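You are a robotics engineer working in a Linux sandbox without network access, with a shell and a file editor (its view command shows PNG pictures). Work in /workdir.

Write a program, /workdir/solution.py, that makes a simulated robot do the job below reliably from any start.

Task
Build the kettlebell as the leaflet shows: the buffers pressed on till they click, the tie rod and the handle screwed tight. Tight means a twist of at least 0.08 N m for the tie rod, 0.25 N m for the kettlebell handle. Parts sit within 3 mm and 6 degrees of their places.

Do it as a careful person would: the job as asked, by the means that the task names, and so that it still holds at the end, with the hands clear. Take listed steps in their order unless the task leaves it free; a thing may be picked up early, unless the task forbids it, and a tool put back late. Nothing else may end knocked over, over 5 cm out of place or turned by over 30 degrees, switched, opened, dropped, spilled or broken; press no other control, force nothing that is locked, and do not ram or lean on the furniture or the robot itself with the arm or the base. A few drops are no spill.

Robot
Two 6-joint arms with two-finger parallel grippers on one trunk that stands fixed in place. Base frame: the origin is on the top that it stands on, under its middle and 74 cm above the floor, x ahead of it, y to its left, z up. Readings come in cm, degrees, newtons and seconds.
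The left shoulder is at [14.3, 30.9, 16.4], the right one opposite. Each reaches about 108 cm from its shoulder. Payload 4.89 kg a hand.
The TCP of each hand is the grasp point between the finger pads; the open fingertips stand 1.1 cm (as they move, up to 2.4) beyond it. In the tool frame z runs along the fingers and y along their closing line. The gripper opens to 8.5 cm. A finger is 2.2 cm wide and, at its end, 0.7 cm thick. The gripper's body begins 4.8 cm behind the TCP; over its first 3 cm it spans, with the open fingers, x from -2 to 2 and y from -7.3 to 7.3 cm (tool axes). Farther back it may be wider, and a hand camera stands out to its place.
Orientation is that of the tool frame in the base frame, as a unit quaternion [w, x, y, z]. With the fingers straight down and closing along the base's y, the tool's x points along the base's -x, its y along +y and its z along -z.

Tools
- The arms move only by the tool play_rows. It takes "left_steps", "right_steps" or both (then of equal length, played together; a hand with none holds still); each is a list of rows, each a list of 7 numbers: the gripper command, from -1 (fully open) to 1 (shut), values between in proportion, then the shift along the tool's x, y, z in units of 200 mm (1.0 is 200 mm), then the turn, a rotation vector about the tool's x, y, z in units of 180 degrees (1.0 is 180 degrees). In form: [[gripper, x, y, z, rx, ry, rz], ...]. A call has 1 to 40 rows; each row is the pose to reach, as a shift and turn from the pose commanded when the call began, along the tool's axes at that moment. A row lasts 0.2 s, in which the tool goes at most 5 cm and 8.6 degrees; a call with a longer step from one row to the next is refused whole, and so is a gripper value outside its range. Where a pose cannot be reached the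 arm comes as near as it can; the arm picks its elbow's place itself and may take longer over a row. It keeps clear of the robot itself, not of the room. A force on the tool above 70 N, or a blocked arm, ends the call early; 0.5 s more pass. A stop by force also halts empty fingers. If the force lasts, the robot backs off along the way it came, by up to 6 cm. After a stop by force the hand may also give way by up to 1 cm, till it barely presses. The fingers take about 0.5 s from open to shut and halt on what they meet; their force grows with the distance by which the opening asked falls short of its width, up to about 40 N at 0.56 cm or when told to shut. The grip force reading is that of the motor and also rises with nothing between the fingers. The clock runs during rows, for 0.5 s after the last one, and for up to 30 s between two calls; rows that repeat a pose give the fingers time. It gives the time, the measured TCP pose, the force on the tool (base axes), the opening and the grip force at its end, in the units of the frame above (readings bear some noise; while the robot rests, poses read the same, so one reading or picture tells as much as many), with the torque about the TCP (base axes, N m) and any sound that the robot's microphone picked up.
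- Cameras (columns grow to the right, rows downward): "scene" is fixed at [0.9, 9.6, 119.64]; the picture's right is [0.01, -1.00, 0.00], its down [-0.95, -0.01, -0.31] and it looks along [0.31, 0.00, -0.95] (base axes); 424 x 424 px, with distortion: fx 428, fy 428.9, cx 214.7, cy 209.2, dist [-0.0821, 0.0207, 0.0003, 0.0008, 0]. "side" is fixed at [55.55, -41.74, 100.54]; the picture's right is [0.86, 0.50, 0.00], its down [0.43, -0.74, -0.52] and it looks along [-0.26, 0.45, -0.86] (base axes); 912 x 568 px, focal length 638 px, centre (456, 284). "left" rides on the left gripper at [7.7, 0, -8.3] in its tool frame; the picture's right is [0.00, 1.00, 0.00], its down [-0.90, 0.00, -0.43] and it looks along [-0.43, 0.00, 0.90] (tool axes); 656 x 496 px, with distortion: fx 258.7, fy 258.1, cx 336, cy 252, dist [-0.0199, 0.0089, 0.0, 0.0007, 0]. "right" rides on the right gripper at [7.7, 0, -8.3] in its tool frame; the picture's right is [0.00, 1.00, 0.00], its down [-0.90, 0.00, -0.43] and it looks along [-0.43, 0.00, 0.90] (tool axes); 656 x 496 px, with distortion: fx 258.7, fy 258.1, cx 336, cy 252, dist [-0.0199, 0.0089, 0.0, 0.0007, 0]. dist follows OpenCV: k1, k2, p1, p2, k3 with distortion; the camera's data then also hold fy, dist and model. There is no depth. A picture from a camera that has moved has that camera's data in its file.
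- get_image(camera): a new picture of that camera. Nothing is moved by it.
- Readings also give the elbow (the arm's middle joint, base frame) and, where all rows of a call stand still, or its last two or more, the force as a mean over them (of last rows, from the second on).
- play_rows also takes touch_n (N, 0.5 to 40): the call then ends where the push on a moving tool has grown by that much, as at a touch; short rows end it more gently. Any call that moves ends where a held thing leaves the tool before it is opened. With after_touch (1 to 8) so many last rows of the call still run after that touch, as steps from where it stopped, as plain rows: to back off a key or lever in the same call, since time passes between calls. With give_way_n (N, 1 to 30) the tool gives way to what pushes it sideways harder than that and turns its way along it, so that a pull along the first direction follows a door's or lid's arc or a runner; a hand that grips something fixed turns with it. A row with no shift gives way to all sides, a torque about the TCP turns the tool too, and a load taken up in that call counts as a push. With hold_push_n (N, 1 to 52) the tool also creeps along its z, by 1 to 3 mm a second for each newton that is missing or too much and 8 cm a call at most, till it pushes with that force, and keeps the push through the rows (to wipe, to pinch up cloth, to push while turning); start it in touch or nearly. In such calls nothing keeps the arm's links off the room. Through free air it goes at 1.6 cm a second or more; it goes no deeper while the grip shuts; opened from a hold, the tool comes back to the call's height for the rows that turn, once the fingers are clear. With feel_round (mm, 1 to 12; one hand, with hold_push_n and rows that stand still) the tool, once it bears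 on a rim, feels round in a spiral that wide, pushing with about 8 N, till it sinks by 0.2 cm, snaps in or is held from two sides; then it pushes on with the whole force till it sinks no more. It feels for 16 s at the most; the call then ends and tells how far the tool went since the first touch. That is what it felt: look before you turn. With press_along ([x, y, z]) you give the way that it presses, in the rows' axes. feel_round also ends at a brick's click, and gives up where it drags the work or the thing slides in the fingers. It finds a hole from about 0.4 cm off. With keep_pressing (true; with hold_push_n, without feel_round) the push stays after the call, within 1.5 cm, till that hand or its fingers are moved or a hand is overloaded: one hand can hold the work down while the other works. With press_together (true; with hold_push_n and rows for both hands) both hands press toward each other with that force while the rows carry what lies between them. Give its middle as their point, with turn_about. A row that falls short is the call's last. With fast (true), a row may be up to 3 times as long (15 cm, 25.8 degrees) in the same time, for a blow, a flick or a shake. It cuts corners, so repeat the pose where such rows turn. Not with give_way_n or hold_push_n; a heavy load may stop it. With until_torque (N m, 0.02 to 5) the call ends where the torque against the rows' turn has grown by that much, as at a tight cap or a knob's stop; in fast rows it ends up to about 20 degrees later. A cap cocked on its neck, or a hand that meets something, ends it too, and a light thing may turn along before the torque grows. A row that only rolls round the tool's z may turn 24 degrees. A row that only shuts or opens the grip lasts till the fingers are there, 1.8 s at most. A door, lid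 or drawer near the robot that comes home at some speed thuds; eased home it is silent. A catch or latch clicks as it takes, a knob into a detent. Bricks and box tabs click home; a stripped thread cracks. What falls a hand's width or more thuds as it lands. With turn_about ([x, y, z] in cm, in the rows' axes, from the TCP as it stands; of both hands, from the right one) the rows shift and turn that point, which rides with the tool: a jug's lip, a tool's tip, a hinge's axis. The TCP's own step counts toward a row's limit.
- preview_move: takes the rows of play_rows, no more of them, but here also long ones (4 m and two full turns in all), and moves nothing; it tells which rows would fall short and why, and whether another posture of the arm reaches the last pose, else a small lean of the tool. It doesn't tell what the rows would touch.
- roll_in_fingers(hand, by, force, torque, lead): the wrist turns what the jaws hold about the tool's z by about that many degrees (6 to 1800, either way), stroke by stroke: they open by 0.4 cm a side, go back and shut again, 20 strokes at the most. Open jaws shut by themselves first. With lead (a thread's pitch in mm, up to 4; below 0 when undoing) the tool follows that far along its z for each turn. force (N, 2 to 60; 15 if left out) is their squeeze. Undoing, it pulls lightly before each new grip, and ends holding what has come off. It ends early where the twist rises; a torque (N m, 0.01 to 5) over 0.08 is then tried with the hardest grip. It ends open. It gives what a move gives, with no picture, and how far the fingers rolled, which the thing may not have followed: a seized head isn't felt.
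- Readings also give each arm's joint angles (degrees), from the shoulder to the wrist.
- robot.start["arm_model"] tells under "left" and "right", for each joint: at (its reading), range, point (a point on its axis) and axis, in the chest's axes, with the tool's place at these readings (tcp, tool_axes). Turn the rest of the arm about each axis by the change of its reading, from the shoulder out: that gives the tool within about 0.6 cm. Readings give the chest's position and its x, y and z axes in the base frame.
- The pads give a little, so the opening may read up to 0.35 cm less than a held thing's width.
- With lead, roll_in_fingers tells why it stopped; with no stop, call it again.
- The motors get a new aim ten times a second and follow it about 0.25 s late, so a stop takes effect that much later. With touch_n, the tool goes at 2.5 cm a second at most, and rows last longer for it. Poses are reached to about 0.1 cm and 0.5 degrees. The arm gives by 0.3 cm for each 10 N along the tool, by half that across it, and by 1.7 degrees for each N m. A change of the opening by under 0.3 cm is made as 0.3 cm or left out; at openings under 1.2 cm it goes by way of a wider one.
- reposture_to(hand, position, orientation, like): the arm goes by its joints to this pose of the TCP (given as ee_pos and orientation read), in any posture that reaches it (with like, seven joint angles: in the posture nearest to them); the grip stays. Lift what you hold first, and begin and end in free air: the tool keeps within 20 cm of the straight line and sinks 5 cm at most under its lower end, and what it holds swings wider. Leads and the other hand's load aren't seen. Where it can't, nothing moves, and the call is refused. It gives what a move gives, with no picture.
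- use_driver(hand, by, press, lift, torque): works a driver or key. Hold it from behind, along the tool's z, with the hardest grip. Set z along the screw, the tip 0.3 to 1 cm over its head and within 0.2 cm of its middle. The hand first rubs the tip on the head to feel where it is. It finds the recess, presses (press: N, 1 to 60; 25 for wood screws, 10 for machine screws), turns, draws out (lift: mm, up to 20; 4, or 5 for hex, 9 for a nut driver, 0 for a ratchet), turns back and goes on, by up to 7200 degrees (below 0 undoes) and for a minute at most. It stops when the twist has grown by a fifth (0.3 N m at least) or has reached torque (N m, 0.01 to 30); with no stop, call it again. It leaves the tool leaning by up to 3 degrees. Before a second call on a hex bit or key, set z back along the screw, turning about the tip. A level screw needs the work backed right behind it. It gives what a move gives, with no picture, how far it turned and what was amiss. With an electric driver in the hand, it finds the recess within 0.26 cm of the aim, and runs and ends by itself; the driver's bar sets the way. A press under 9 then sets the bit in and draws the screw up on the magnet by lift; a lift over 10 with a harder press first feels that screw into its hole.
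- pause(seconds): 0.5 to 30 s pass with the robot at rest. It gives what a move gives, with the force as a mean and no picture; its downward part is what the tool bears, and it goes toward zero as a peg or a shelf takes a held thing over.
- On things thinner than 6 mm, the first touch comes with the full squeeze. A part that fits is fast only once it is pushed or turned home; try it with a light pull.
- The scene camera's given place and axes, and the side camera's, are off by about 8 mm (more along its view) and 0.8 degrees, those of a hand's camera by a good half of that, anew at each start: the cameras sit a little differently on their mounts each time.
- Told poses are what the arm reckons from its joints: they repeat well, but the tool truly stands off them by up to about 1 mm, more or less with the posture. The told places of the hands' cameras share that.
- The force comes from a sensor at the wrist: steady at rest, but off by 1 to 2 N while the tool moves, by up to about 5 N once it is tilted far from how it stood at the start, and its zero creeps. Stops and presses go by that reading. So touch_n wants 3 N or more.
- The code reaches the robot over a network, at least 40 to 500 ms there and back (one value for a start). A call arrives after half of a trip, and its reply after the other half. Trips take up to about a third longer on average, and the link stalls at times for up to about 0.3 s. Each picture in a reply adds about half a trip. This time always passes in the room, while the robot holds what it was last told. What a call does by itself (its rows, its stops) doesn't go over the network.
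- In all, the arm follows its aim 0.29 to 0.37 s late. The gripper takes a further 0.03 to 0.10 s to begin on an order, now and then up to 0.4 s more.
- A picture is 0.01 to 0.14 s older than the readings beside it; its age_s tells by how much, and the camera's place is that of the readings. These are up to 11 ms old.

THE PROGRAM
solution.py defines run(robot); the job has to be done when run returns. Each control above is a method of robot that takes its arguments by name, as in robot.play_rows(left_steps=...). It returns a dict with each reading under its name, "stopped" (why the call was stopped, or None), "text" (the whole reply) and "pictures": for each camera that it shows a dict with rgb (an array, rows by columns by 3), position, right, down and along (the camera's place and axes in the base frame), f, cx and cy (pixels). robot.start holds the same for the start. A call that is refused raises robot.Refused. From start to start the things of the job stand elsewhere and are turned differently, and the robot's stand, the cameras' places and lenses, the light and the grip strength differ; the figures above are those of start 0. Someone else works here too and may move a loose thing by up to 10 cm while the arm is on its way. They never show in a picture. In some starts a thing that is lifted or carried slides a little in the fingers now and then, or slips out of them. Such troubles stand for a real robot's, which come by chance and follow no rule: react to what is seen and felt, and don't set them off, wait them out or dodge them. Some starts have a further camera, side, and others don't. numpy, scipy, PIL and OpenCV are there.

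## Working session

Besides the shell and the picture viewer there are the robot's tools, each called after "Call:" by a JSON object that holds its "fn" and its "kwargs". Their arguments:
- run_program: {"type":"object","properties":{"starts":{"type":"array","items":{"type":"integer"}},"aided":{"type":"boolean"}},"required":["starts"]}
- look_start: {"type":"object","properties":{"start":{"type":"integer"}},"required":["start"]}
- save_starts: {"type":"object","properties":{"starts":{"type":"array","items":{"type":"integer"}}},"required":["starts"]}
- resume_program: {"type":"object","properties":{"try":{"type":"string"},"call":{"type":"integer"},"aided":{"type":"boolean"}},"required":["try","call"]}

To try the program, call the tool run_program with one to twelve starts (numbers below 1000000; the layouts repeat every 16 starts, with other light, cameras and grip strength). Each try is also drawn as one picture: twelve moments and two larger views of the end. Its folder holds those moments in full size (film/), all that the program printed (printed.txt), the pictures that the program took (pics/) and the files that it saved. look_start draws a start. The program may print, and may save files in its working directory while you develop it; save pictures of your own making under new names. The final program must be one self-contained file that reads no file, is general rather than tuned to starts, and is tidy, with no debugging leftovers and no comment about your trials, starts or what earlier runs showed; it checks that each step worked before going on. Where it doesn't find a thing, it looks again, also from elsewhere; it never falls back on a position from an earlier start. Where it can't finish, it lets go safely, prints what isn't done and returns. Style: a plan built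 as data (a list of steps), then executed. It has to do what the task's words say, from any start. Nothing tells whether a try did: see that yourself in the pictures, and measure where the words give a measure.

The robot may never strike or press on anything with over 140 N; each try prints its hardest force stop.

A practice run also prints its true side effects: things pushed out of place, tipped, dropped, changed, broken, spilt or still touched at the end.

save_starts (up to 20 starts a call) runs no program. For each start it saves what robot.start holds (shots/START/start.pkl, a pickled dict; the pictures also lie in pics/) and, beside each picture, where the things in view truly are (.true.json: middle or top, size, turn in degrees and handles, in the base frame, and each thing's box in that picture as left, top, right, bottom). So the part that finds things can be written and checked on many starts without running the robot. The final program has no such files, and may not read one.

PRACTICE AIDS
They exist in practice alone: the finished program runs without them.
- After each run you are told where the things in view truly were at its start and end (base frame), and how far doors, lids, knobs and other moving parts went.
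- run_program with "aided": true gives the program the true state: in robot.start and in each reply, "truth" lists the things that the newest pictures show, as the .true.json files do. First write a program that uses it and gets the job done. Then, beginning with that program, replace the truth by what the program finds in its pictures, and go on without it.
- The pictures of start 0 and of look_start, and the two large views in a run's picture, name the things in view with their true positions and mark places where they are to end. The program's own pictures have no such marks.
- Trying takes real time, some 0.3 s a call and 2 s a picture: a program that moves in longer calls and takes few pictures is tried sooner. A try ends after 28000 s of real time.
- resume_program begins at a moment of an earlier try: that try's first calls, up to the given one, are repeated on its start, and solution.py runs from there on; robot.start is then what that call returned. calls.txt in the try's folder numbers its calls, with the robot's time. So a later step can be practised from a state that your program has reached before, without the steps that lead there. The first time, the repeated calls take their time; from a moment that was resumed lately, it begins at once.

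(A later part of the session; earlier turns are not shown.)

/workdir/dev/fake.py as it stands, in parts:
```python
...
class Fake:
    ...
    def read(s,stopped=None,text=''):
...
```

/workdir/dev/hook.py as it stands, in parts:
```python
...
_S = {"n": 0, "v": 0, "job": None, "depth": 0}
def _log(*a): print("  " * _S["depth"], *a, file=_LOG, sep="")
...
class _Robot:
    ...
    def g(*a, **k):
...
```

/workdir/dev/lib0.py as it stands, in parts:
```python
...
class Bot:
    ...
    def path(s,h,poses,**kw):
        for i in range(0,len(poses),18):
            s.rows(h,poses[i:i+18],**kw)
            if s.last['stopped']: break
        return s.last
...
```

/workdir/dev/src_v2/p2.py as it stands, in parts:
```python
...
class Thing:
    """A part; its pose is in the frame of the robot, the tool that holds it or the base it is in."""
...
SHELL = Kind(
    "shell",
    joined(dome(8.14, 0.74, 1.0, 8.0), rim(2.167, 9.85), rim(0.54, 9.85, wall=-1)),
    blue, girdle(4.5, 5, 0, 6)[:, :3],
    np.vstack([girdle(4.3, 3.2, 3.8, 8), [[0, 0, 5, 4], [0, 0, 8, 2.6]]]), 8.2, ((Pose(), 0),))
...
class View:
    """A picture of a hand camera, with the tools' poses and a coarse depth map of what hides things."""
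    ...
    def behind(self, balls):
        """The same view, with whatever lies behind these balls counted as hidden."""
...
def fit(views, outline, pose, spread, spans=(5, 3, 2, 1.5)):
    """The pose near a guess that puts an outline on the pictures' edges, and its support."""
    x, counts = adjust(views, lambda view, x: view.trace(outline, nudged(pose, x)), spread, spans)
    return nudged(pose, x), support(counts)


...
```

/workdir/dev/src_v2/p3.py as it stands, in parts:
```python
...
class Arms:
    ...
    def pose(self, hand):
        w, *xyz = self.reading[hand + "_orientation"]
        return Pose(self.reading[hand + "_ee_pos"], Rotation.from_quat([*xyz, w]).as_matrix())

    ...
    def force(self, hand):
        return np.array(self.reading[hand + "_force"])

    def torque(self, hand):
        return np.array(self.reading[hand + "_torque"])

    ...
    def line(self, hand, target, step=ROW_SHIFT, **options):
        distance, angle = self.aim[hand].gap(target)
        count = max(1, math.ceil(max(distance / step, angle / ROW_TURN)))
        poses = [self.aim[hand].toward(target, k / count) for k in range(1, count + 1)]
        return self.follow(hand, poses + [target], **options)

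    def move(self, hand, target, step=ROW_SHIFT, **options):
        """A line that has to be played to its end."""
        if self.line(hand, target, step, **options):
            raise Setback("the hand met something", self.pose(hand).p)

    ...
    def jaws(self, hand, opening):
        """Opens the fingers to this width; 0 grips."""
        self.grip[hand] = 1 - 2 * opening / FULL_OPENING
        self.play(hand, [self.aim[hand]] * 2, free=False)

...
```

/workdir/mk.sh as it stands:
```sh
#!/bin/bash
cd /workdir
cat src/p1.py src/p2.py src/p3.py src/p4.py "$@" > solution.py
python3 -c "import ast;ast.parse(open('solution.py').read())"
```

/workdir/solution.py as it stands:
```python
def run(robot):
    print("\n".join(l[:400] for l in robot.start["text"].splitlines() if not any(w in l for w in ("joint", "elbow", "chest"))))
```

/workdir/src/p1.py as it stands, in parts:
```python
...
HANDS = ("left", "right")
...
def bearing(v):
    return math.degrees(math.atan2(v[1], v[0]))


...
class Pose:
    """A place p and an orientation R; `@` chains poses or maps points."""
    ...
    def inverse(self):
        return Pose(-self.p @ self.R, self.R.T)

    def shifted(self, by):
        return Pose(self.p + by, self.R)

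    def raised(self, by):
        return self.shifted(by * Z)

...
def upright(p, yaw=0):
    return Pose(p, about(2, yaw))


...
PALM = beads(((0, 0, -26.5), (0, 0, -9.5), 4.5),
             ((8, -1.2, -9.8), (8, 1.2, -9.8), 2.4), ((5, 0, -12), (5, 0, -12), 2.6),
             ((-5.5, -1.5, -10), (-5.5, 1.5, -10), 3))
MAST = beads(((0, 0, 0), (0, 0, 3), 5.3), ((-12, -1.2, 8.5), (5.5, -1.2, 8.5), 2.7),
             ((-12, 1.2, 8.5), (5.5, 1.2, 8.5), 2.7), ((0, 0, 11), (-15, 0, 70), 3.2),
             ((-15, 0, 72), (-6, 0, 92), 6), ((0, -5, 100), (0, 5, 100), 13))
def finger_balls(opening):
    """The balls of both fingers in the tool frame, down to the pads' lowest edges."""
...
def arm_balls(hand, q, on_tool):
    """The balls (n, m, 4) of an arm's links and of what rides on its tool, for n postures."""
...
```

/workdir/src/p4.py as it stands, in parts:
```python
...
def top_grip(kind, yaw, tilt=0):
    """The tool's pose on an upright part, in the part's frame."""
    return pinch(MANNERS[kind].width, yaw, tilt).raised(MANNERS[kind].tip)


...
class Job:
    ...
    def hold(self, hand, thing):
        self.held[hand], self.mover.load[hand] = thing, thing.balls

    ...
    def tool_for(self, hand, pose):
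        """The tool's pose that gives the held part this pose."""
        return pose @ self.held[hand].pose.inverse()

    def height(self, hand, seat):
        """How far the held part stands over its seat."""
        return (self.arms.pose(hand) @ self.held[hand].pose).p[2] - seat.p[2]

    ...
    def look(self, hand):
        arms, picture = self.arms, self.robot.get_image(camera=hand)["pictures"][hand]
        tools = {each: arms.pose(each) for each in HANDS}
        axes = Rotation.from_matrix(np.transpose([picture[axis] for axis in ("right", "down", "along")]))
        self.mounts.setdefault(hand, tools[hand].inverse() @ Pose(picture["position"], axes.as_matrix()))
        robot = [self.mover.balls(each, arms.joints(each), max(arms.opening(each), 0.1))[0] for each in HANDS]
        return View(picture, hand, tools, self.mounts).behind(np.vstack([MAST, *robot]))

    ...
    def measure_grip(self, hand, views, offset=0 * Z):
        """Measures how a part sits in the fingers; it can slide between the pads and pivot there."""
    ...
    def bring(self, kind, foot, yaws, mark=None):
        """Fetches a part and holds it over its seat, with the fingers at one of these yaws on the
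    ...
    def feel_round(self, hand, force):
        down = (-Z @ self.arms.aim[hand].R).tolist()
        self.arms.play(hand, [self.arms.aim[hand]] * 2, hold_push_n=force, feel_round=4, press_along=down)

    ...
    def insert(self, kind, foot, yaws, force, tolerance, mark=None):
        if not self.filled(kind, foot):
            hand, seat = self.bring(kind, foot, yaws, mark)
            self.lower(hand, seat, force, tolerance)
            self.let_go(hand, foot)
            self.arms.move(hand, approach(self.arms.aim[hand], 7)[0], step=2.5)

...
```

```bash
cd /workdir && cat > dev/x_shell2.py <<'E'

def _shell_test(self):
    arms = self.arms
    hand, seat = self.bring(SHELL, MANNERS[SHELL].seat * Z, range(0, 360, 30))
    rng = np.random.default_rng(int(arms.reading["t"] * 10))
    spikes = []
    play = arms.play
    def spy(*a, **k):
        r = play(*a, **k); spikes.extend(_S["phase"] + s for s in re.findall(r"limit at (\d+)", r or "")); return r
    arms.play = spy
    _S["phase"] = "i"
    out = {}
    yaw0 = seat.yaw
    arms.move(hand, self.tool_for(hand, seat.raised(4.2)), step=2, touch_n=8)
    for k in range(_N):
        name = _VARIANTS[k % len(_VARIANTS)]
        del spikes[:]
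        seat = upright(seat.p, yaw0 + rng.uniform(-20, 20))
        entry = seat.raised(4.2)
        _S["phase"] = "e"
        arms.line(hand, self.tool_for(hand, entry), free=False)
        s = seat.shifted(np.r_[rng.normal(0, _NOISE, 2), 0])
        self.measure_grip(hand, [self.look(hand)])
        arms.line(hand, self.tool_for(hand, s.raised(4.2)), free=False)
        note = ""
        _S["phase"] = "l"
        if name == "A":
            arms.line(hand, self.tool_for(hand, s.raised(-0.8)), step=0.4, touch_n=10, free=False)
            note = f"{self.height(hand, seat):.2f}"
            if self.height(hand, seat) > 0.28:
                _S["phase"] = "f"; self.feel_round(hand, 14); note += f"f{self.height(hand, seat):.2f}"
        else:
            h = float(name[1:])
            t = arms.line(hand, self.tool_for(hand, s.raised(1.2)), step=0.4, touch_n=6, free=False)
            if t:
                note += f"R{self.height(hand, seat):.2f}"
                _S["phase"] = "g"; self.feel_round(hand, 8)
                arms.line(hand, self.tool_for(hand, s.raised(1.2)), step=0.4, touch_n=6, free=False)
            _S["phase"] = "l"
            f0, t0 = arms.force(hand), arms.torque(hand)
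            t = arms.line(hand, self.tool_for(hand, s.raised(h)), step=0.15, touch_n=3.5, free=False)
            note += f"{self.height(hand, seat):.2f}" + "t" * bool(t) + f"z{(arms.force(hand) - f0)[2]:.0f}"
        _S["phase"] = "o"
        arms.jaws(hand, 6.0)
        _S["phase"] = "u"
        arms.line(hand, arms.aim[hand].raised(4), step=2, free=False)
        self.look(hand)
        tr = [x for x in _S["truth"] if "shell" in str(x)]
        tb = [x for x in _S["truth"] if "kettlebell base" in str(x)]
        if k == 0: _log(str(tr))
        z = tr[0]["middle"][2] if tr else -1
        if tb: seat = upright(np.r_[np.array(tb[0]["middle"][:2]) + _S.setdefault("bias", seat.p[:2] - tb[0]["middle"][:2]), seat.p[2]], seat.yaw)
        _S["phase"] = "r"
        arms.line(hand, self.tool_for(hand, seat), step=2, free=False)
        arms.jaws(hand, 0)
        arms.line(hand, arms.aim[hand].raised(2), step=0.5, free=False)
        out.setdefault(name, []).append(f"{note}>{z - 10.9:.2f}" + ("!" + "/".join(spikes) if spikes else ""))
    for name in out: print(name, " ".join(out[name]))
PLAN = [("t", _shell_test)]
E
cat > dev/x_cfg.py <<'E'

_N, _VARIANTS, _NOISE = 60, ("A", "F0.4", "F0.85"), 0.04
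E
cat shots/*/pics/*right.true.json 2>/dev/null | head -c 600; echo; python3 dev/resume.py 033_start61 close_shell x_cfg.py x_shell2.py;  python3 dev/resume.py 033_start69 close_shell x_cfg.py x_shell2.py
```

```text
{"time_s": 0.0, "things": [{"name": "kettlebell base", "centre": [28.9, 9.8, 3.3], "size": [16.4, 16.4, 6.6], "yaw": 11.0, "tilt": 0, "foot_top_z": [0.0, 6.6]}, {"name": "weight carrier", "centre": [35.7, 37.5, 2.8], "size": [12.3, 11.2, 5.6], "yaw": -114.0, "tilt": 0, "foot_top_z": [0.0, 5.6]}, {"name": "steel weight", "centre": [9.7, 13.5, 3.8], "size": [3.4, 3.4, 7.5], "yaw": -171.0, "tilt": 0, "foot_top_z": [0.0, 7.5]}, {"name": "steel weight", "centre": [7.4, 28.4, 3.8], "size": [3.4, 3.4, 7.5], "yaw": -151.0, "tilt": 0, "foot_top_z": [0.0, 7.5]}, {"name": "steel weight", "centre": [21.2,
try 033_start61 call 446 ===== close_shell () call 446

try 033_start69 call 431 ===== close_shell () call 431
```

```bash
cd /workdir && python3 - <<'E'
s=open('dev/x_shell2.py').read()
s=s.replace('''        tr = [x for x in _S["truth"] if "shell" in str(x)]
        tb = [x for x in _S["truth"] if "kettlebell base" in str(x)]
''','''        T = _S["truth"]; T = T["things"] if isinstance(T, dict) else T
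        tr = [x for x in T if "shell" in x["name"]]
        tb = [x for x in T if "kettlebell base" in x["name"]]
''').replace('"middle"','"centre"').replace('''{z - 10.9:.2f}" +''','''{z - 10.9:.1f}" + (f"/{tr[0]['tilt']}" if tr and tr[0]['tilt'] else "") +''')
s=s.replace('''        if tb: seat = upright(np.r_[np.array(tb[0]["centre"][:2]) + _S.setdefault("bias", seat.p[:2] - tb[0]["centre"][:2]), seat.p[2]], seat.yaw)
''','''        if tb:
            c = np.array(tb[0]["centre"][:2]); c0 = _S.setdefault("c0", c)
            if np.abs(c - c0).max() > 0.15: seat = seat.shifted(np.r_[c - c0, 0]); _S["c0"] = c; note += "M"
''')
open('dev/x_shell2.py','w').write(s)
E
python3 dev/resume.py 033_start69 close_shell x_cfg.py x_shell2.py
```

```text
try 033_start69 call 431 ===== close_shell () call 431
```

Call:
{"fn": "resume_program", "kwargs": {"try": "033_start69", "call": 431, "aided": true}}

```text
start 69: the program ran to its end; ended at 2425 s after 649 calls; force stops 1, the hardest at 160 N; side effects: none; picture: runs/036_start69/film.png
truly, at the start (base frame, cm): kettlebell base middle [34.8, -2.5, 3.3], turned -2.0 degrees; weight carrier middle [38.3, 18.0, 2.8], turned 16.0 degrees; steel weight middle [52.5, 32.8, 3.8], turned 100.0 degrees; steel weight middle [17.5, 6.4, 3.8], turned 102.0 degrees; steel weight middle [46.2, 49.1, 3.8], turned -21.0 degrees; steel weight middle [38.9, 43.7, 3.8], turned 102.0 degrees; steel weight middle [34.3, 35.2, 3.8], turned 171.0 degrees; steel weight middle [23.0, -22.0, 3.8], turned -112.0 degrees; top shell middle [41.5, -25.0, 5.0], turned -90.0 degrees; rubber buffer middle [15.6, 26.3, 0.6], turned 89.0 degrees; rubber buffer middle [5.5, 8.2, 0.6], turned 7.0 degrees; rubber buffer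 middle [22.4, -1.2, 0.6], turned 103.0 degrees; rubber buffer middle [15.6, -25.0, 0.6], turned -134.0 degrees; rubber buffer middle [19.2, -9.2, 0.6], turned 112.0 degrees; rubber buffer middle [23.4, -34.7, 0.6], turned -79.0 degrees; tie rod middle [30.5, -13.5, 8.2], turned -90.0 degrees
truly, at the end (base frame, cm): kettlebell base middle [34.9, -2.4, 3.3], turned -1.0 degrees; weight carrier middle [34.9, -2.4, 5.2], turned -1.0 degrees; steel weight middle [37.0, 1.1, 6.2], turned -18.0 degrees; steel weight middle [33.0, 1.1, 6.2], turned 137.0 degrees; steel weight middle [37.0, -6.0, 6.2], turned -62.0 degrees; steel weight middle [32.8, -5.9, 6.2], turned 74.0 degrees; steel weight middle [30.8, -2.3, 6.2], turned 66.0 degrees; steel weight middle [39.0, -2.5, 6.2], turned -22.0 degrees; top shell middle [35.7, -2.4, 13.4], turned -85.0 degrees; rubber buffer middle [33.0, 1.1, 9.9], turned 108.0 degrees; rubber buffer middle [37.0, -6.0, 9.9], turned 25.0 degrees; rubber buffer middle [32.8, -5.9, 9.9], turned 47.0 degrees; rubber buffer middle [37.0, 1.1, 9.9], turned -179.0 degrees; rubber buffer middle [39.0, -2.5, 9.9], turned -173.0 degrees; rubber buffer middle [30.8, -2.3, 9.9], turned -84.0 degrees; tie rod middle [34.9, -2.4, 9.2], turned -105.0 degrees
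Trying again: the part slipped out of the fingers
Trying again: the shell is out of reach
Trying again: the shell is out of reach
Trying again: the shell is out of reach
Trying again: the shell is out of reach
Trying again: the shell is out of reach
Trying again: the shell is out of reach
Trying again: the shell is out of reach
Trying again: the shell is out of reach
Trying again: no shell is in sight
Trying again: the shell is out of reach
Trying again: the shell is out of reach
Trying again: the shell is out of reach
Trying again: the shell is out of reach
Trying again: no shell is in sight
Trying again: the shell is out of reach
Stopped: the shell is out of reach. Not done: t
calls 649 cpu 484
```

```bash
cd /workdir && grep -v adjust runs/036_start69/log.txt | grep -n -B32 -A14 "passed its limit" | cut -c1-210; grep -c "w6.0" runs/036_start69/log.txt; grep -n "left the tool" runs/036_start69/log.txt | cut -c1-200
```

```text
159-#125 t1084 R 9r {'touch_n': 6} [34.25 -2.53 17.74] y1.0 l4.2 w4.41 F[ 0.4 -0.3 -4.1] T[0.06 0.11 0.  ]  
160-#126 t1086 R 7r {'touch_n': 3.5} [34.24 -2.53 16.96] y1.0 l4.2 w4.41 F[-0.2 -0.7 -4.5] T[0.11 0.01 0.01]  
161-#127 t1087 R 2r  [34.24 -2.53 16.95] y1.0 l4.2 w6.04 F[-0.2  0.  -0.1] T[ 0.01 -0.02  0.  ]  
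162-#128 t1088 R 3r  [34.24 -2.54 20.92] y1.0 l4.2 w6.08 F[ 0.5 -0.3 -0.6] T[ 0.05  0.07 -0.03]  
163-#129 LOOK v25 right
164-#130 t1090 R 4r  [34.24 -2.49 16.56] y1.0 l4.1 w6.04 F[ 0.1 -0.6 -0.2] T[ 0.09  0.01 -0.01]  
165-#131 t1092 R 2r  [34.22 -2.5  16.59] y1.0 l4.1 w4.41 F[-0.5 -0.7  2.1] T[ 0.03  0.04 -0.05]  
166-#132 t1094 R 5r  [34.2  -2.47 18.47] y1.0 l4.1 w4.41 F[ 0.1 -0.1 -5.1] T[ 0.03  0.05 -0.02]  
167-#133 t1095 R 4r  [34.22 -2.33 20.68] y-15.5 l4.1 w4.41 F[ 0.3 -0.3 -4.6] T[ 0.06  0.07 -0.02]  
168-#134 LOOK v26 right
169-> measure_grip right [v26]
170-  =  shell<[ 0.07  0.02 10.65] yaw 179.8 lean 175.4> (0.1s)
171-#135 t1096 R 2r  [34.14 -2.23 20.7 ] y-15.4 l4.5 w4.41 F[ 0.2 -0.5 -5.1] T[ 0.08  0.07 -0.01]  
172-#136 t1099 R 9r {'touch_n': 6} [34.16 -2.25 17.73] y-15.4 l4.5 w4.41 F[ 0.3  0.2 -4.5] T[-0.02  0.09  0.  ]  
173-#137 t1101 R 4r {'touch_n': 3.5} [34.17 -2.25 17.33] y-15.4 l4.5 w4.41 F[ 0.5  0.3 -4.6] T[-0.03  0.1  -0.01]  
174-#138 t1102 R 2r  [34.17 -2.25 17.33] y-15.4 l4.5 w6.04 F[0.3 0.  0.3] T[0.01 0.04 0.  ]  
175-#139 t1103 R 3r  [34.15 -2.25 21.37] y-15.4 l4.5 w6.08 F[ 0.3 -0.7 -0.3] T[ 0.1   0.04 -0.01]  
176-#140 LOOK v27 right
177-#141 t1105 R 4r  [34.15 -2.25 16.49] y-15.4 l4.5 w6.04 F[-0.1  0.  -0.1] T[-0.01  0.   -0.01]  
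178-#142 t1107 R 2r  [34.09 -2.28 16.57] y-15.4 l4.6 w4.41 F[-1.7 -1.8  5.3] T[-0.16  0.09 -0.12]  
179-#143 t1109 R 5r  [34.11 -2.28 18.55] y-15.4 l4.5 w4.41 F[ 0.5 -0.1 -5.1] T[ 0.03  0.14 -0.02]  
180-#144 t1110 R 2r  [34.14 -2.28 20.74] y-15.4 l4.4 w4.41 F[ 0.  -0.8 -5.2] T[ 0.12  0.03 -0.01]  
181-#145 LOOK v28 right
182-> measure_grip right [v28]
183-  =  shell<[ 0.03  0.01 10.65] yaw 179.8 lean 175.0> (0.1s)
184-#146 t1111 R 2r  [33.94 -2.24 20.71] y-15.4 l4.9 w4.41 F[ 0.  -0.6 -4.5] T[0.1  0.04 0.01]  
185-#147 t1115 R 14r {'touch_n': 10} [34.   -2.25 16.58] y-15.4 l4.9 w4.41 F[-0.1 -1.2 -1.8] T[ 0.17 -0.01 -0.01] stopped in row 14 (right hand): the force on the tool changed by as mu 
186-#148 t1116 R 2r  [33.99 -2.26 16.57] y-15.4 l4.9 w6.04 F[ 0.2 -0.6  0.1] T[0.09 0.03 0.01]  
187-#149 t1118 R 3r  [33.98 -2.26 20.59] y-15.4 l4.9 w6.08 F[ 0.4 -0.2 -0.2] T[ 0.04  0.06 -0.02]  
188-#150 LOOK v29 right
189-#151 t1119 R 4r  [34.03 -2.19 16.47] y-15.4 l4.9 w6.04 F[ 0.  -0.1 -0.6] T[ 0.03  0.   -0.01]  
190-#152 t1121 R 2r  [34.03 -2.23 16.58] y-15.4 l4.9 w4.41 F[-0.2 -0.5  0.9] T[ 0.45 -0.17  0.04]  
191:#153 t1122 R 5r  [34.02 -2.24 17.18] y-15.5 l5.0 w4.45 F[-3.8 -0.8 13.5] T[ 0.24  0.01 -0.06] stopped in row 2 (right hand): the force on the tool passed its limit  
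192-#154 t1123 R 3r  [33.95 -2.56 20.16] y-0.9 l5.0 w4.41 F[ 0.4 -0.4 -4.4] T[ 0.06  0.1  -0.02]  
193-#155 LOOK v30 right
194-> measure_grip right [v30]
195-  =  shell<[ 0.22  0.34 10.77] yaw 179.5 lean 172.8> (0.1s)
196-#156 t1124 R 2r  [33.75 -2.4  20.26] y-0.8 l7.0 w4.41 F[ 0.2 -0.4 -4.7] T[ 0.07  0.07 -0.02]  
197-#157 t1127 R 9r {'touch_n': 6} [33.8  -2.41 17.42] y-0.7 l7.0 w4.41 F[ 1.   0.1 -5.7] T[0.14 0.02 0.01] stopped in row 9 (right hand): the force on the tool changed by as muc 
198-#158 t1133 R 2r {'hold_push_n': 8, 'feel_round': 4} [33.88 -2.31 16.66] y1.4 l7.4 w4.41 F[ 0.4 -1.8 -3.2] T[ 0.16  0.   -0.02] stopped in row 2 (right hand): it sank and bears again, or is held fro 
199-   TEXT right joints allow a turn about the tool's z of: [130.0, -210.0] | the right tool went since the first touch: [0.02, 0.08, -0.04] | stops so far: 1, the hardest at 160 N | stopped in row 2 (right ha
200-#159 t1135 R 4r {'touch_n': 6} [33.78 -2.37 17.79] y-0.8 l7.3 w4.41 F[ 4.1  0.3 -6.8] T[ 0.03  0.01 -0.01]  
201-#160 t1137 R 7r {'touch_n': 3.5} [33.82 -2.34 17.2 ] y-0.7 l7.4 w4.41 F[ 1.9 -0.2 -3.4] T[0.04 0.06 0.04] stopped in row 7 (right hand): the force on the tool changed by as muc 
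202-#161 t1138 R 2r  [33.82 -2.34 17.19] y-0.7 l7.4 w6.04 F[ 0.3 -0.7  0.1] T[ 0.1   0.05 -0.01]  
203-#162 t1140 R 3r  [33.82 -2.34 21.19] y-0.7 l7.4 w6.04 F[-0.2 -0.5 -0.6] T[ 0.08 -0.02 -0.02]  
204-#163 LOOK v31 right
205-#164 t1141 R 4r  [33.82 -2.36 16.65] y-0.7 l7.4 w6.04 F[ 0.1 -0.3  0.2] T[ 0.05  0.03 -0.01]  
54
376:#211 t1216 R 3r  [33.31 -2.51 20.66] y0.6 l9.2 w1.01 F[ 0.4  0.2 -0.4] T[ 0.    0.05 -0.02] stopped in row 3 (right hand): the held thing left the tool; the comma 
```

```bash
cd /workdir && python3 - <<'E'
s=open('dev/x_shell2.py').read()
s=s.replace('''        arms.line(hand, self.tool_for(hand, seat), step=2, free=False)
        arms.jaws(hand, 0)
        arms.line(hand, arms.aim[hand].raised(2), step=0.5, free=False)
''','''        g = top_grip(SHELL, bearing(self.held[hand].pose.inverse().R[:, 1]) - 90)
        if k == 0: _S["g"] = g = min((top_grip(SHELL, y) for y in range(0, 360, 15)), key=lambda g: g.gap(self.held[hand].pose.inverse())[1])
        self.hold(hand, Thing(SHELL, _S["g"].inverse()))
        arms.line(hand, self.tool_for(hand, seat.raised(4)))
        arms.line(hand, self.tool_for(hand, seat.raised(max(0, z - 10.9))), step=2, free=False)
        arms.jaws(hand, 0)
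        arms.line(hand, arms.aim[hand].raised(1.6), step=0.3, free=False)
''')
s=s.replace('''    for name in out: print(name, " ".join(out[name]))
''','''        _S["out"] = out
''').replace('''PLAN = [("t", _shell_test)]''','''def _safe(self):
    try: _shell_test(self)
    except Setback as e: print("ended", e)
    for name, o in _S.get("out", {}).items(): print(name, " ".join(o))
PLAN = [("t", _safe)]''')
open('dev/x_shell2.py','w').write(s)
E
python3 dev/resume.py 033_start69 close_shell x_cfg.py x_shell2.py
```

```text
try 033_start69 call 431 ===== close_shell () call 431
```

Call:
{"fn": "resume_program", "kwargs": {"try": "033_start69", "call": 431, "aided": true}}

```text
start 69: the program ran to its end; ended at 2046 s after 741 calls; force stops 0; side effects: kb shell is still touched; picture: runs/037_start69/film.png
truly, at the start (base frame, cm): kettlebell base middle [34.8, -2.5, 3.3], turned -2.0 degrees; weight carrier middle [38.3, 18.0, 2.8], turned 16.0 degrees; steel weight middle [52.5, 32.8, 3.8], turned 100.0 degrees; steel weight middle [17.5, 6.4, 3.8], turned 102.0 degrees; steel weight middle [46.2, 49.1, 3.8], turned -21.0 degrees; steel weight middle [38.9, 43.7, 3.8], turned 102.0 degrees; steel weight middle [34.3, 35.2, 3.8], turned 171.0 degrees; steel weight middle [23.0, -22.0, 3.8], turned -112.0 degrees; top shell middle [41.5, -25.0, 5.0], turned -90.0 degrees; rubber buffer middle [15.6, 26.3, 0.6], turned 89.0 degrees; rubber buffer middle [5.5, 8.2, 0.6], turned 7.0 degrees; rubber buffer middle [22.4, -1.2, 0.6], turned 103.0 degrees; rubber buffer middle [15.6, -25.0, 0.6], turned -134.0 degrees; rubber buffer middle [19.2, -9.2, 0.6], turned 112.0 degrees; rubber buffer middle [23.4, -34.7, 0.6], turned -79.0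 degrees; tie rod middle [30.5, -13.5, 8.2], turned -90.0 degrees
truly, at the end (base frame, cm): kettlebell base middle [35.0, -2.5, 3.3], turned -1.0 degrees; weight carrier middle [35.0, -2.5, 5.2], turned -1.0 degrees; steel weight middle [37.1, 1.0, 6.2], turned -15.0 degrees; steel weight middle [33.0, 1.1, 6.2], turned 154.0 degrees; steel weight middle [37.0, -6.1, 6.2], turned -62.0 degrees; steel weight middle [32.9, -6.0, 6.2], turned 73.0 degrees; steel weight middle [30.9, -2.4, 6.2], turned 80.0 degrees; steel weight middle [39.2, -2.6, 6.2], turned -21.0 degrees; top shell middle [35.0, -2.6, 12.4], turned -85.0 degrees; rubber buffer middle [33.0, 1.1, 9.9], turned 125.0 degrees; rubber buffer middle [37.0, -6.1, 9.9], turned 25.0 degrees; rubber buffer middle [32.9, -6.0, 9.9], turned 46.0 degrees; rubber buffer middle [37.1, 1.0, 9.9], turned -176.0 degrees; rubber buffer middle [39.2, -2.6, 9.9], turned -172.0 degrees; rubber buffer middle [30.9, -2.4, 9.9], turned -69.0 degrees; tie rod middle [35.0, -2.5, 9.2], turned -98.0 degrees
A 0.63f0.06>0.0 0.59f0.17>0.0 0.07>0.0 0.09>0.0 0.06>0.0 0.53f0.00>0.0 0.13>0.0 0.06>0.0 0.60f0.06>0.0 0.62f0.05>0.0 0.06>0.0 0.56f0.07>0.0 0.63f0.05>0.0 0.09>0.0 0.62f0.24>0.0 0.08>0.0 0.57f0.06>0.0 0.07>0.0 0.61f0.50>0.4/2 0.07>0.0
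F0.4 0.40z-0>0.0 0.55tz1>0.4/1 0.36z-0>0.0 0.39z0>0.0 0.59tz1>0.4/1 0.40z-0>0.0 R2.600.63tz3>0.4/1 0.63tz2>0.0 R2.571.06tz1>0.4/1 0.42z-0>0.0 R2.490.61tz2>0.4/1 R2.550.37z2>0.0 0.45z0>0.0 0.40z-0>0.0 0.65tz-0>0.4/1 0.38z0>0.0 R2.640.59tz1>0.0 0.36z0>0.0 R2.511.00tz1>0.0 0.40z0>0.0
F0.85 0.80z1>0.4/1 0.86z-0>0.0 0.84z0>0.0 0.79z0>0.0 0.82z-0>0.4/1 0.85z0>0.0 0.84z0>0.0 0.82z0>0.4/1 0.78z0>0.3/1 0.89z-0>0.0 0.76z-0>0.3/1 0.90z0>0.0 0.82z0>0.0 0.84z0>0.0 0.80z0>0.4/1 R2.550.96z2>0.0 0.81z-0>0.0 R2.611.12tz1>0.4/1 0.94tz-2>0.4/1 0.88z0>0.0
The kettlebell is built.
calls 741 cpu 12
```

```bash
cd /workdir && grep -v adjust runs/036_start69/log.txt | sed -n '/left the tool/,$p' | grep -vE "^ *#|settle" | head -40 | cut -c1-220; echo; python3 - <<'E'
import glob,re
for f in sorted(glob.glob('runs/0[23][0-9]_*/log.txt')):
    t=open(f).read()
    if '===== close_shell' not in t or '===== survey' not in t: continue
    part=t.split('===== close_shell')[1].split('=====')[0]
    print(f[5:16],[m for m in re.findall(r"\{'(touch_n': 10|hold_push_n)[^\[]*\[ *[-\d.]+ +[-\d.]+ +([\d.]+)",part)][0:3],end='; ') if 'hold_push' in part else None
E
cat > solution.py <<'E'
def run(robot):
    print(" | ".join(l[:200] for l in robot.start["text"].splitlines() if any(w in l for w in ("torque", "stop", "ee_pos"))))
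E
```

```text
> recover the part slipped out of the fingers
  > look_round [33.31 -2.51 20.66]
    > looks_at [33.31 -2.51 20.66]
      = [v40, v41, v42]  (0.3s)
    search base 
    > scan [v40, v41, v42] [ 19.31 -16.51] [47.31 11.49]
      search shell [35.2 -5. ]0.24 [33.4 -1.1]0.22 [37. -3.]0.29 [30.9 -4.9]0.22 [31. -0.]0.21
      =  missing [shell] (0.1s)
    > scan [v40, v41, v42] [  7.31 -28.51] [59.31 23.49]
      search shell [35.2 -5. ]0.24 [33.4 -1.1]0.22 [37. -3.]0.29 [30.9 -4.9]0.22 [31. -0.]0.21
      =  missing [shell] (0.1s)
    > looks_at [34.84 -2.48  0.  ]
      = [v43, v44, v45]  (0.2s)
    > scan_aloft [v43, v44, v45] [ 24.84 -12.48] [44.84  7.52]
      aloft shell [34.5 -2.  11.2]l1:0.30 [31.8 -2.   9.2]l2:0.27 [32.8 -0.   8.3]l0:0.26
      aloft shell [38.5 -2.   9.6]l89:0.69 [38.4 -3.4  9.8]l86:0.64 [35.7  1.7  9.6]l92:0.47 [37.9 -4.4  8.7]l96:0.44 [31.5  0.4 11.2]l67:0.59 [32.  -4.4 10.8]l66:0.38 [31.4 -0.1  9.5]l65:0.40 [39.  -0.4  5.9]l66:0.38 [3
      =  missing [] (16.4s)
    =   (17.2s)
  =   (17.2s)
> bring shell [0.  0.  5.9] range(0, 360, 30)
  > shove [shell<[34.76 -2.84  9.18] yaw -134.3 lean 66.8>]
    =   (3.8s)
  ! Setback the shell is out of reach
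> recover the shell is out of reach
  > look_round [31.5   0.39 11.15]
    > looks_at [31.5   0.39 11.15]
      = [v46, v47, v48]  (0.2s)
    search base 
    > scan [v46, v47, v48] [ 17.5  -13.61] [45.5  14.39]
      search shell [36.3 -4.3]0.26 [34.7 -0. ]0.28 [31.  -4.7]0.24 [34.5 -7. ]0.20
      =  missing [shell] (0.1s)
    > scan [v46, v47, v48] [  5.5  -25.61] [57.5  26.39]
      search shell [36.3 -4.3]0.26 [34.7 -0. ]0.28 [31.  -4.7]0.24 [34.5 -7. ]0.20
      =  missing [shell] (0.1s)
    > looks_at [34.84 -2.48  0.  ]
      = [v49, v50, v51]  (0.2s)
    > scan_aloft [v49, v50, v51] [ 24.84 -12.48] [44.84  7.52]
      aloft shell [34.5 -2.  11.4]l1:0.29 [31.8 -2.5  9.8]l2:0.28 [34.8 -0.6  4.4]l2:0.35
      aloft shell [38.5 -1.9  9.5]l89:0.68 [38.5 -2.9  9.6]l88:0.67 [39.  -0.1  6.5]l89:0.40 [35.  -6.6  5.4]l91:0.39 [31.4  0.3 11.2]l67:0.64 [31.9 -4.3 10.6]l63:0.40 [28.  -2.1  5.3]l61:0.41 [34.5  1.4  9.1]l63:0.38 [3
      =  missing [] (16.2s)

022_start1/ [("touch_n': 10", '17.4'), ('hold_push_n', '16.94')]; 026_start17 [("touch_n': 10", '17.57'), ('hold_push_n', '17.01')]; 027_start34 [("touch_n': 10", '17.33'), ('hold_push_n', '16.72')]; 027_start36 [("touch_n': 10", '19.33'), ('hold_push_n', '16.7')]; 028_start40 [("touch_n': 10", '17.25'), ('hold_push_n', '16.69')]; 028_start41 [("touch_n': 10", '19.28'), ('hold_push_n', '16.77')]; 028_start46 [("touch_n': 10", '17.13'), ('hold_push_n', '16.9')]; 
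```

Call:
{"fn": "resume_program", "kwargs": {"try": "032_start64", "call": 523}}

```text
start 64: the program ran to its end; ended at 1290 s after 0 calls; force stops 0; side effects: none; picture: runs/038_start64/film.png
truly, at the start (base frame, cm): kettlebell base middle [28.9, 9.8, 3.3], turned 11.0 degrees; weight carrier middle [35.7, 37.5, 2.8], turned -114.0 degrees; steel weight middle [9.7, 13.5, 3.8], turned -171.0 degrees; steel weight middle [7.4, 28.4, 3.8], turned -151.0 degrees; steel weight middle [21.2, 46.7, 3.8], turned -27.0 degrees; steel weight middle [33.4, 49.7, 3.8], turned 128.0 degrees; steel weight middle [25.1, 24.8, 3.8], turned -177.0 degrees; steel weight middle [38.6, 56.5, 3.8], turned -100.0 degrees; top shell middle [36.4, -18.4, 5.0], turned -88.0 degrees; rubber buffer middle [43.0, 17.4, 0.6], turned 137.0 degrees; rubber buffer middle [19.0, -8.2, 0.6], turned -120.0 degrees; rubber buffer middle [37.5, -4.5, 0.6], turned 34.0 degrees; rubber buffer middle [12.5, -2.8, 0.6], turned 15.0 degrees; rubber buffer middle [13.8, 4.4, 0.6], turned -145.0 degrees; rubber buffer middle [44.9, 6.4, 0.6], turned -37.0 degrees; tie rod middle [30.5, -3.5, 8.2], turned -90.0 degrees
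truly, at the end (base frame, cm): kettlebell base middle [28.9, 9.8, 3.3], turned 11.0 degrees; weight carrier middle [28.9, 9.8, 5.2], turned -109.0 degrees; steel weight middle [32.9, 10.6, 6.2], turned -65.0 degrees; steel weight middle [31.6, 6.7, 6.2], turned 162.0 degrees; steel weight middle [27.6, 5.9, 6.2], turned -1.0 degrees; steel weight middle [24.9, 9.0, 6.2], turned 49.0 degrees; steel weight middle [30.2, 13.7, 6.2], turned 63.0 degrees; steel weight middle [26.2, 12.9, 6.2], turned 123.0 degrees; top shell middle [28.9, 9.9, 10.9], turned -107.0 degrees; rubber buffer middle [32.9, 10.6, 9.9], turned -159.0 degrees; rubber buffer middle [30.2, 13.7, 9.9], turned -1.0 degrees; rubber buffer middle [24.9, 9.0, 9.9], turned 82.0 degrees; rubber buffer middle [31.6, 6.7, 9.9], turned -47.0 degrees; rubber buffer middle [27.6, 5.9, 9.9], turned 106.0 degrees; rubber buffer middle [26.2, 12.9, 9.9], turned -26.0 degrees; tie rod middle [28.9, 9.8, 9.2], turned -62.0 degrees
left_ee_pos: [30.22, 28.51, 33.84] | left_torque: [-0.1, -0.08, -0.03] | right_ee_pos: [28.86, 9.92, 23.82] | right_torque: [0.2, 0.05, -0.01]
```

Call:
{"fn": "resume_program", "kwargs": {"try": "032_start64", "call": 618}}

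```text
start 64: the program ran to its end; ended at 1541 s after 0 calls; force stops 0; side effects: kb handle on the floor; picture: runs/039_start64/film.png
truly, at the start (base frame, cm): kettlebell base middle [28.9, 9.8, 3.3], turned 11.0 degrees; weight carrier middle [35.7, 37.5, 2.8], turned -114.0 degrees; steel weight middle [9.7, 13.5, 3.8], turned -171.0 degrees; steel weight middle [7.4, 28.4, 3.8], turned -151.0 degrees; steel weight middle [21.2, 46.7, 3.8], turned -27.0 degrees; steel weight middle [33.4, 49.7, 3.8], turned 128.0 degrees; steel weight middle [25.1, 24.8, 3.8], turned -177.0 degrees; steel weight middle [38.6, 56.5, 3.8], turned -100.0 degrees; top shell middle [36.4, -18.4, 5.0], turned -88.0 degrees; rubber buffer middle [43.0, 17.4, 0.6], turned 137.0 degrees; rubber buffer middle [19.0, -8.2, 0.6], turned -120.0 degrees; rubber buffer middle [37.5, -4.5, 0.6], turned 34.0 degrees; rubber buffer middle [12.5, -2.8, 0.6], turned 15.0 degrees; rubber buffer middle [13.8, 4.4, 0.6], turned -145.0 degrees; rubber buffer middle [44.9, 6.4, 0.6], turned -37.0 degrees; tie rod middle [30.5, -3.5, 8.2], turned -90.0 degrees
truly, at the end (base frame, cm): kettlebell base middle [28.9, 9.8, 3.3], turned 11.0 degrees; top shell middle [28.9, 9.9, 10.9], turned -107.0 degrees; tie rod middle [28.9, 9.8, 9.2], turned -62.0 degrees; kettlebell handle middle [33.5, 29.7, -72.2], turned 116.0 degrees; leaflet middle [58.5, 9.2, 13.3], turned -90.0 degrees
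left_ee_pos: [32.96, 35.31, 33.86] | left_torque: [-0.01, -0.06, -0.04] | right_ee_pos: [29.03, 9.9, 27.34] | right_torque: [0.1, 0.05, 0.0]
```

Call:
{"fn": "resume_program", "kwargs": {"try": "032_start69", "call": 544}}

```text
start 69: the program ran to its end; ended at 1211 s after 0 calls; force stops 1, the hardest at 116 N; side effects: kb handle is still touched; picture: runs/040_start69/film.png
truly, at the start (base frame, cm): kettlebell base middle [34.8, -2.5, 3.3], turned -2.0 degrees; weight carrier middle [38.3, 18.0, 2.8], turned 16.0 degrees; steel weight middle [52.5, 32.8, 3.8], turned 100.0 degrees; steel weight middle [17.5, 6.4, 3.8], turned 102.0 degrees; steel weight middle [46.2, 49.1, 3.8], turned -21.0 degrees; steel weight middle [38.9, 43.7, 3.8], turned 102.0 degrees; steel weight middle [34.3, 35.2, 3.8], turned 171.0 degrees; steel weight middle [23.0, -22.0, 3.8], turned -112.0 degrees; top shell middle [41.5, -25.0, 5.0], turned -90.0 degrees; rubber buffer middle [15.6, 26.3, 0.6], turned 89.0 degrees; rubber buffer middle [5.5, 8.2, 0.6], turned 7.0 degrees; rubber buffer middle [22.4, -1.2, 0.6], turned 103.0 degrees; rubber buffer middle [15.6, -25.0, 0.6], turned -134.0 degrees; rubber buffer middle [19.2, -9.2, 0.6], turned 112.0 degrees; rubber buffer middle [23.4, -34.7, 0.6], turned -79.0 degrees; tie rod middle [30.5, -13.5, 8.2], turned -90.0 degrees
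truly, at the end (base frame, cm): kettlebell base middle [35.2, -2.9, 3.3], turned -24.0 degrees; weight carrier middle [35.2, -2.9, 5.2], turned -23.0 degrees; steel weight middle [38.4, -0.4, 6.2], turned -41.0 degrees; steel weight middle [34.8, 1.2, 6.2], turned 172.0 degrees; steel weight middle [35.6, -7.0, 6.2], turned -85.0 degrees; steel weight middle [31.9, -5.3, 6.2], turned 50.0 degrees; steel weight middle [31.4, -1.3, 6.2], turned 29.0 degrees; steel weight middle [38.9, -4.5, 6.2], turned -47.0 degrees; top shell middle [35.2, -3.0, 10.9], turned -114.0 degrees; rubber buffer middle [34.8, 1.2, 9.9], turned 79.0 degrees; rubber buffer middle [35.6, -6.9, 10.0], turned -2.0 degrees; rubber buffer middle [31.9, -5.3, 9.9], turned 19.0 degrees; rubber buffer middle [38.4, -0.4, 9.9], turned 155.0 degrees; rubber buffer middle [38.9, -4.5, 10.0], turned 161.0 degrees; rubber buffer middle [31.4, -1.3, 9.9], turned -93.0 degrees; tie rod middle [35.2, -2.9, 9.2], turned -125.0 degrees
left_ee_pos: [35.11, -2.76, 26.59] | left_torque: [-0.35, -0.02, 0.29] | right_ee_pos: [30.22, -28.57, 33.84] | right_torque: [0.04, 0.09, 0.0] | stops so far: 1, the hardest at 116 N
```

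```bash
cd /workdir && ./mk.sh && cat dev/view.py | head -40 && cat > dev/y1.py <<'E'
import sys,glob,pickle,numpy as np
sys.path.insert(0,'/workdir')
from solution import *
np.set_printoptions(precision=2,suppress=True,linewidth=200)
def load(f):
    d=pickle.load(open(f,'rb'));r=d['read'];s=d['state']
    tools={}
    for h in HANDS:
        w,*xyz=r[h+'_orientation'];tools[h]=Pose(r[h+'_ee_pos'],Rotation.from_quat([*xyz,w]).as_matrix())
    mounts={h:Pose(*m) for h,m in s['mounts'].items()}
    v=View(d['pic'],d['hand'],tools,mounts)
    robot=[arm_balls(h,np.delete(r[h+'_joint angles'],2),np.vstack([PALM,finger_balls(max(r[h+'_width'],0.1))]))[0] for h in HANDS]
    return d,v.behind(np.vstack([MAST,*robot]))
if __name__=='__main__':
    rows=[]
    for f in sorted(glob.glob('/workdir/runs/037_start69/v*.pkl'),key=lambda f:int(f.split('/v')[-1][:-4]))[4:]:
        d,v=load(f)
        if d['read'][d['hand']+'_width']<5: continue
        T=d['truth'];T=T['things'] if isinstance(T,dict) else T
        t=[x for x in T if 'shell' in x['name']][0]
        seat=Pose(*d['state']['base'])@Pose(5.9*Z)
        p,s=fit([v],SHELL.outline,seat.raised(0.2),(0.1,0.1,0.3,1,1,0))
        rows.append((round(t['centre'][2]-10.9,1),*(p@(9.85*Z)-seat@(9.85*Z)),p.lean,s))
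    rows=np.array(sorted(rows));print(rows[::4]);
    for m in (rows[:,0]<0.1,rows[:,0]>0.1): print(m.sum(),rows[m].min(0),rows[m].max(0))
E
python3 dev/y1.py
```

```text
import pickle,sys,cv2,numpy as np
def load(run,n): return pickle.load(open(f'/workdir/runs/{run}/{n}.pkl','rb'))
def bgr(p,g=1.0):
    return (255*np.clip(p['rgb'][:,:,::-1]/255.*g,0,1)**0.75).astype(np.uint8)
def sheet(ims,cols,out):
    h=max(i.shape[0] for i in ims);w=max(i.shape[1] for i in ims)
    ims=[cv2.copyMakeBorder(i,0,h-i.shape[0],0,w-i.shape[1],0) for i in ims]
    while len(ims)%cols: ims.append(ims[0]*0)
    cv2.imwrite(out,np.vstack([np.hstack(ims[r:r+cols]) for r in range(0,len(ims),cols)]))
if __name__=='__main__':
    run,cols,out=sys.argv[1:4]
    ims=[]
    for n in sys.argv[4:]:
        im=bgr(load(run,n)['pic']).copy();cv2.putText(im,n,(5,im.shape[0]-8),0,0.6,(0,255,255),1);ims.append(im)
    sheet(ims,int(cols),'/workdir/dev/'+out)
[[ 0.   -0.07 -0.02  0.06  0.36  0.78]
 [ 0.   -0.03 -0.05  0.1   0.23  0.85]
 [ 0.   -0.01  0.01  0.09  0.2   0.83]
 [ 0.    0.01  0.03  0.06  0.26  0.83]
 [ 0.    0.02 -0.    0.07  0.32  0.83]
 [ 0.    0.03 -0.06  0.1   0.25  0.82]
 [ 0.    0.04  0.01  0.08  0.3   0.85]
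 [ 0.    0.06 -0.1   0.07  0.31  0.81]
 [ 0.    0.09 -0.01  0.08  0.14  0.85]
 [ 0.    0.11  0.01  0.09  0.28  0.81]
 [ 0.    0.15  0.03  0.06  0.29  0.84]
 [ 0.    0.19 -0.08  0.08  0.45  0.84]
 [ 0.4  -0.14  0.09  0.48  1.64  0.77]
 [ 0.4  -0.09  0.05  0.51  0.61  0.71]
 [ 0.4  -0.02 -0.16  0.5   0.77  0.79]]
45 [ 0.   -0.07 -0.15  0.05  0.08  0.77] [0.   0.19 0.05 0.1  0.46 0.88]
15 [ 0.3  -0.17 -0.21  0.44  0.61  0.7 ] [0.4  0.09 0.09 0.54 1.64 0.86]
```

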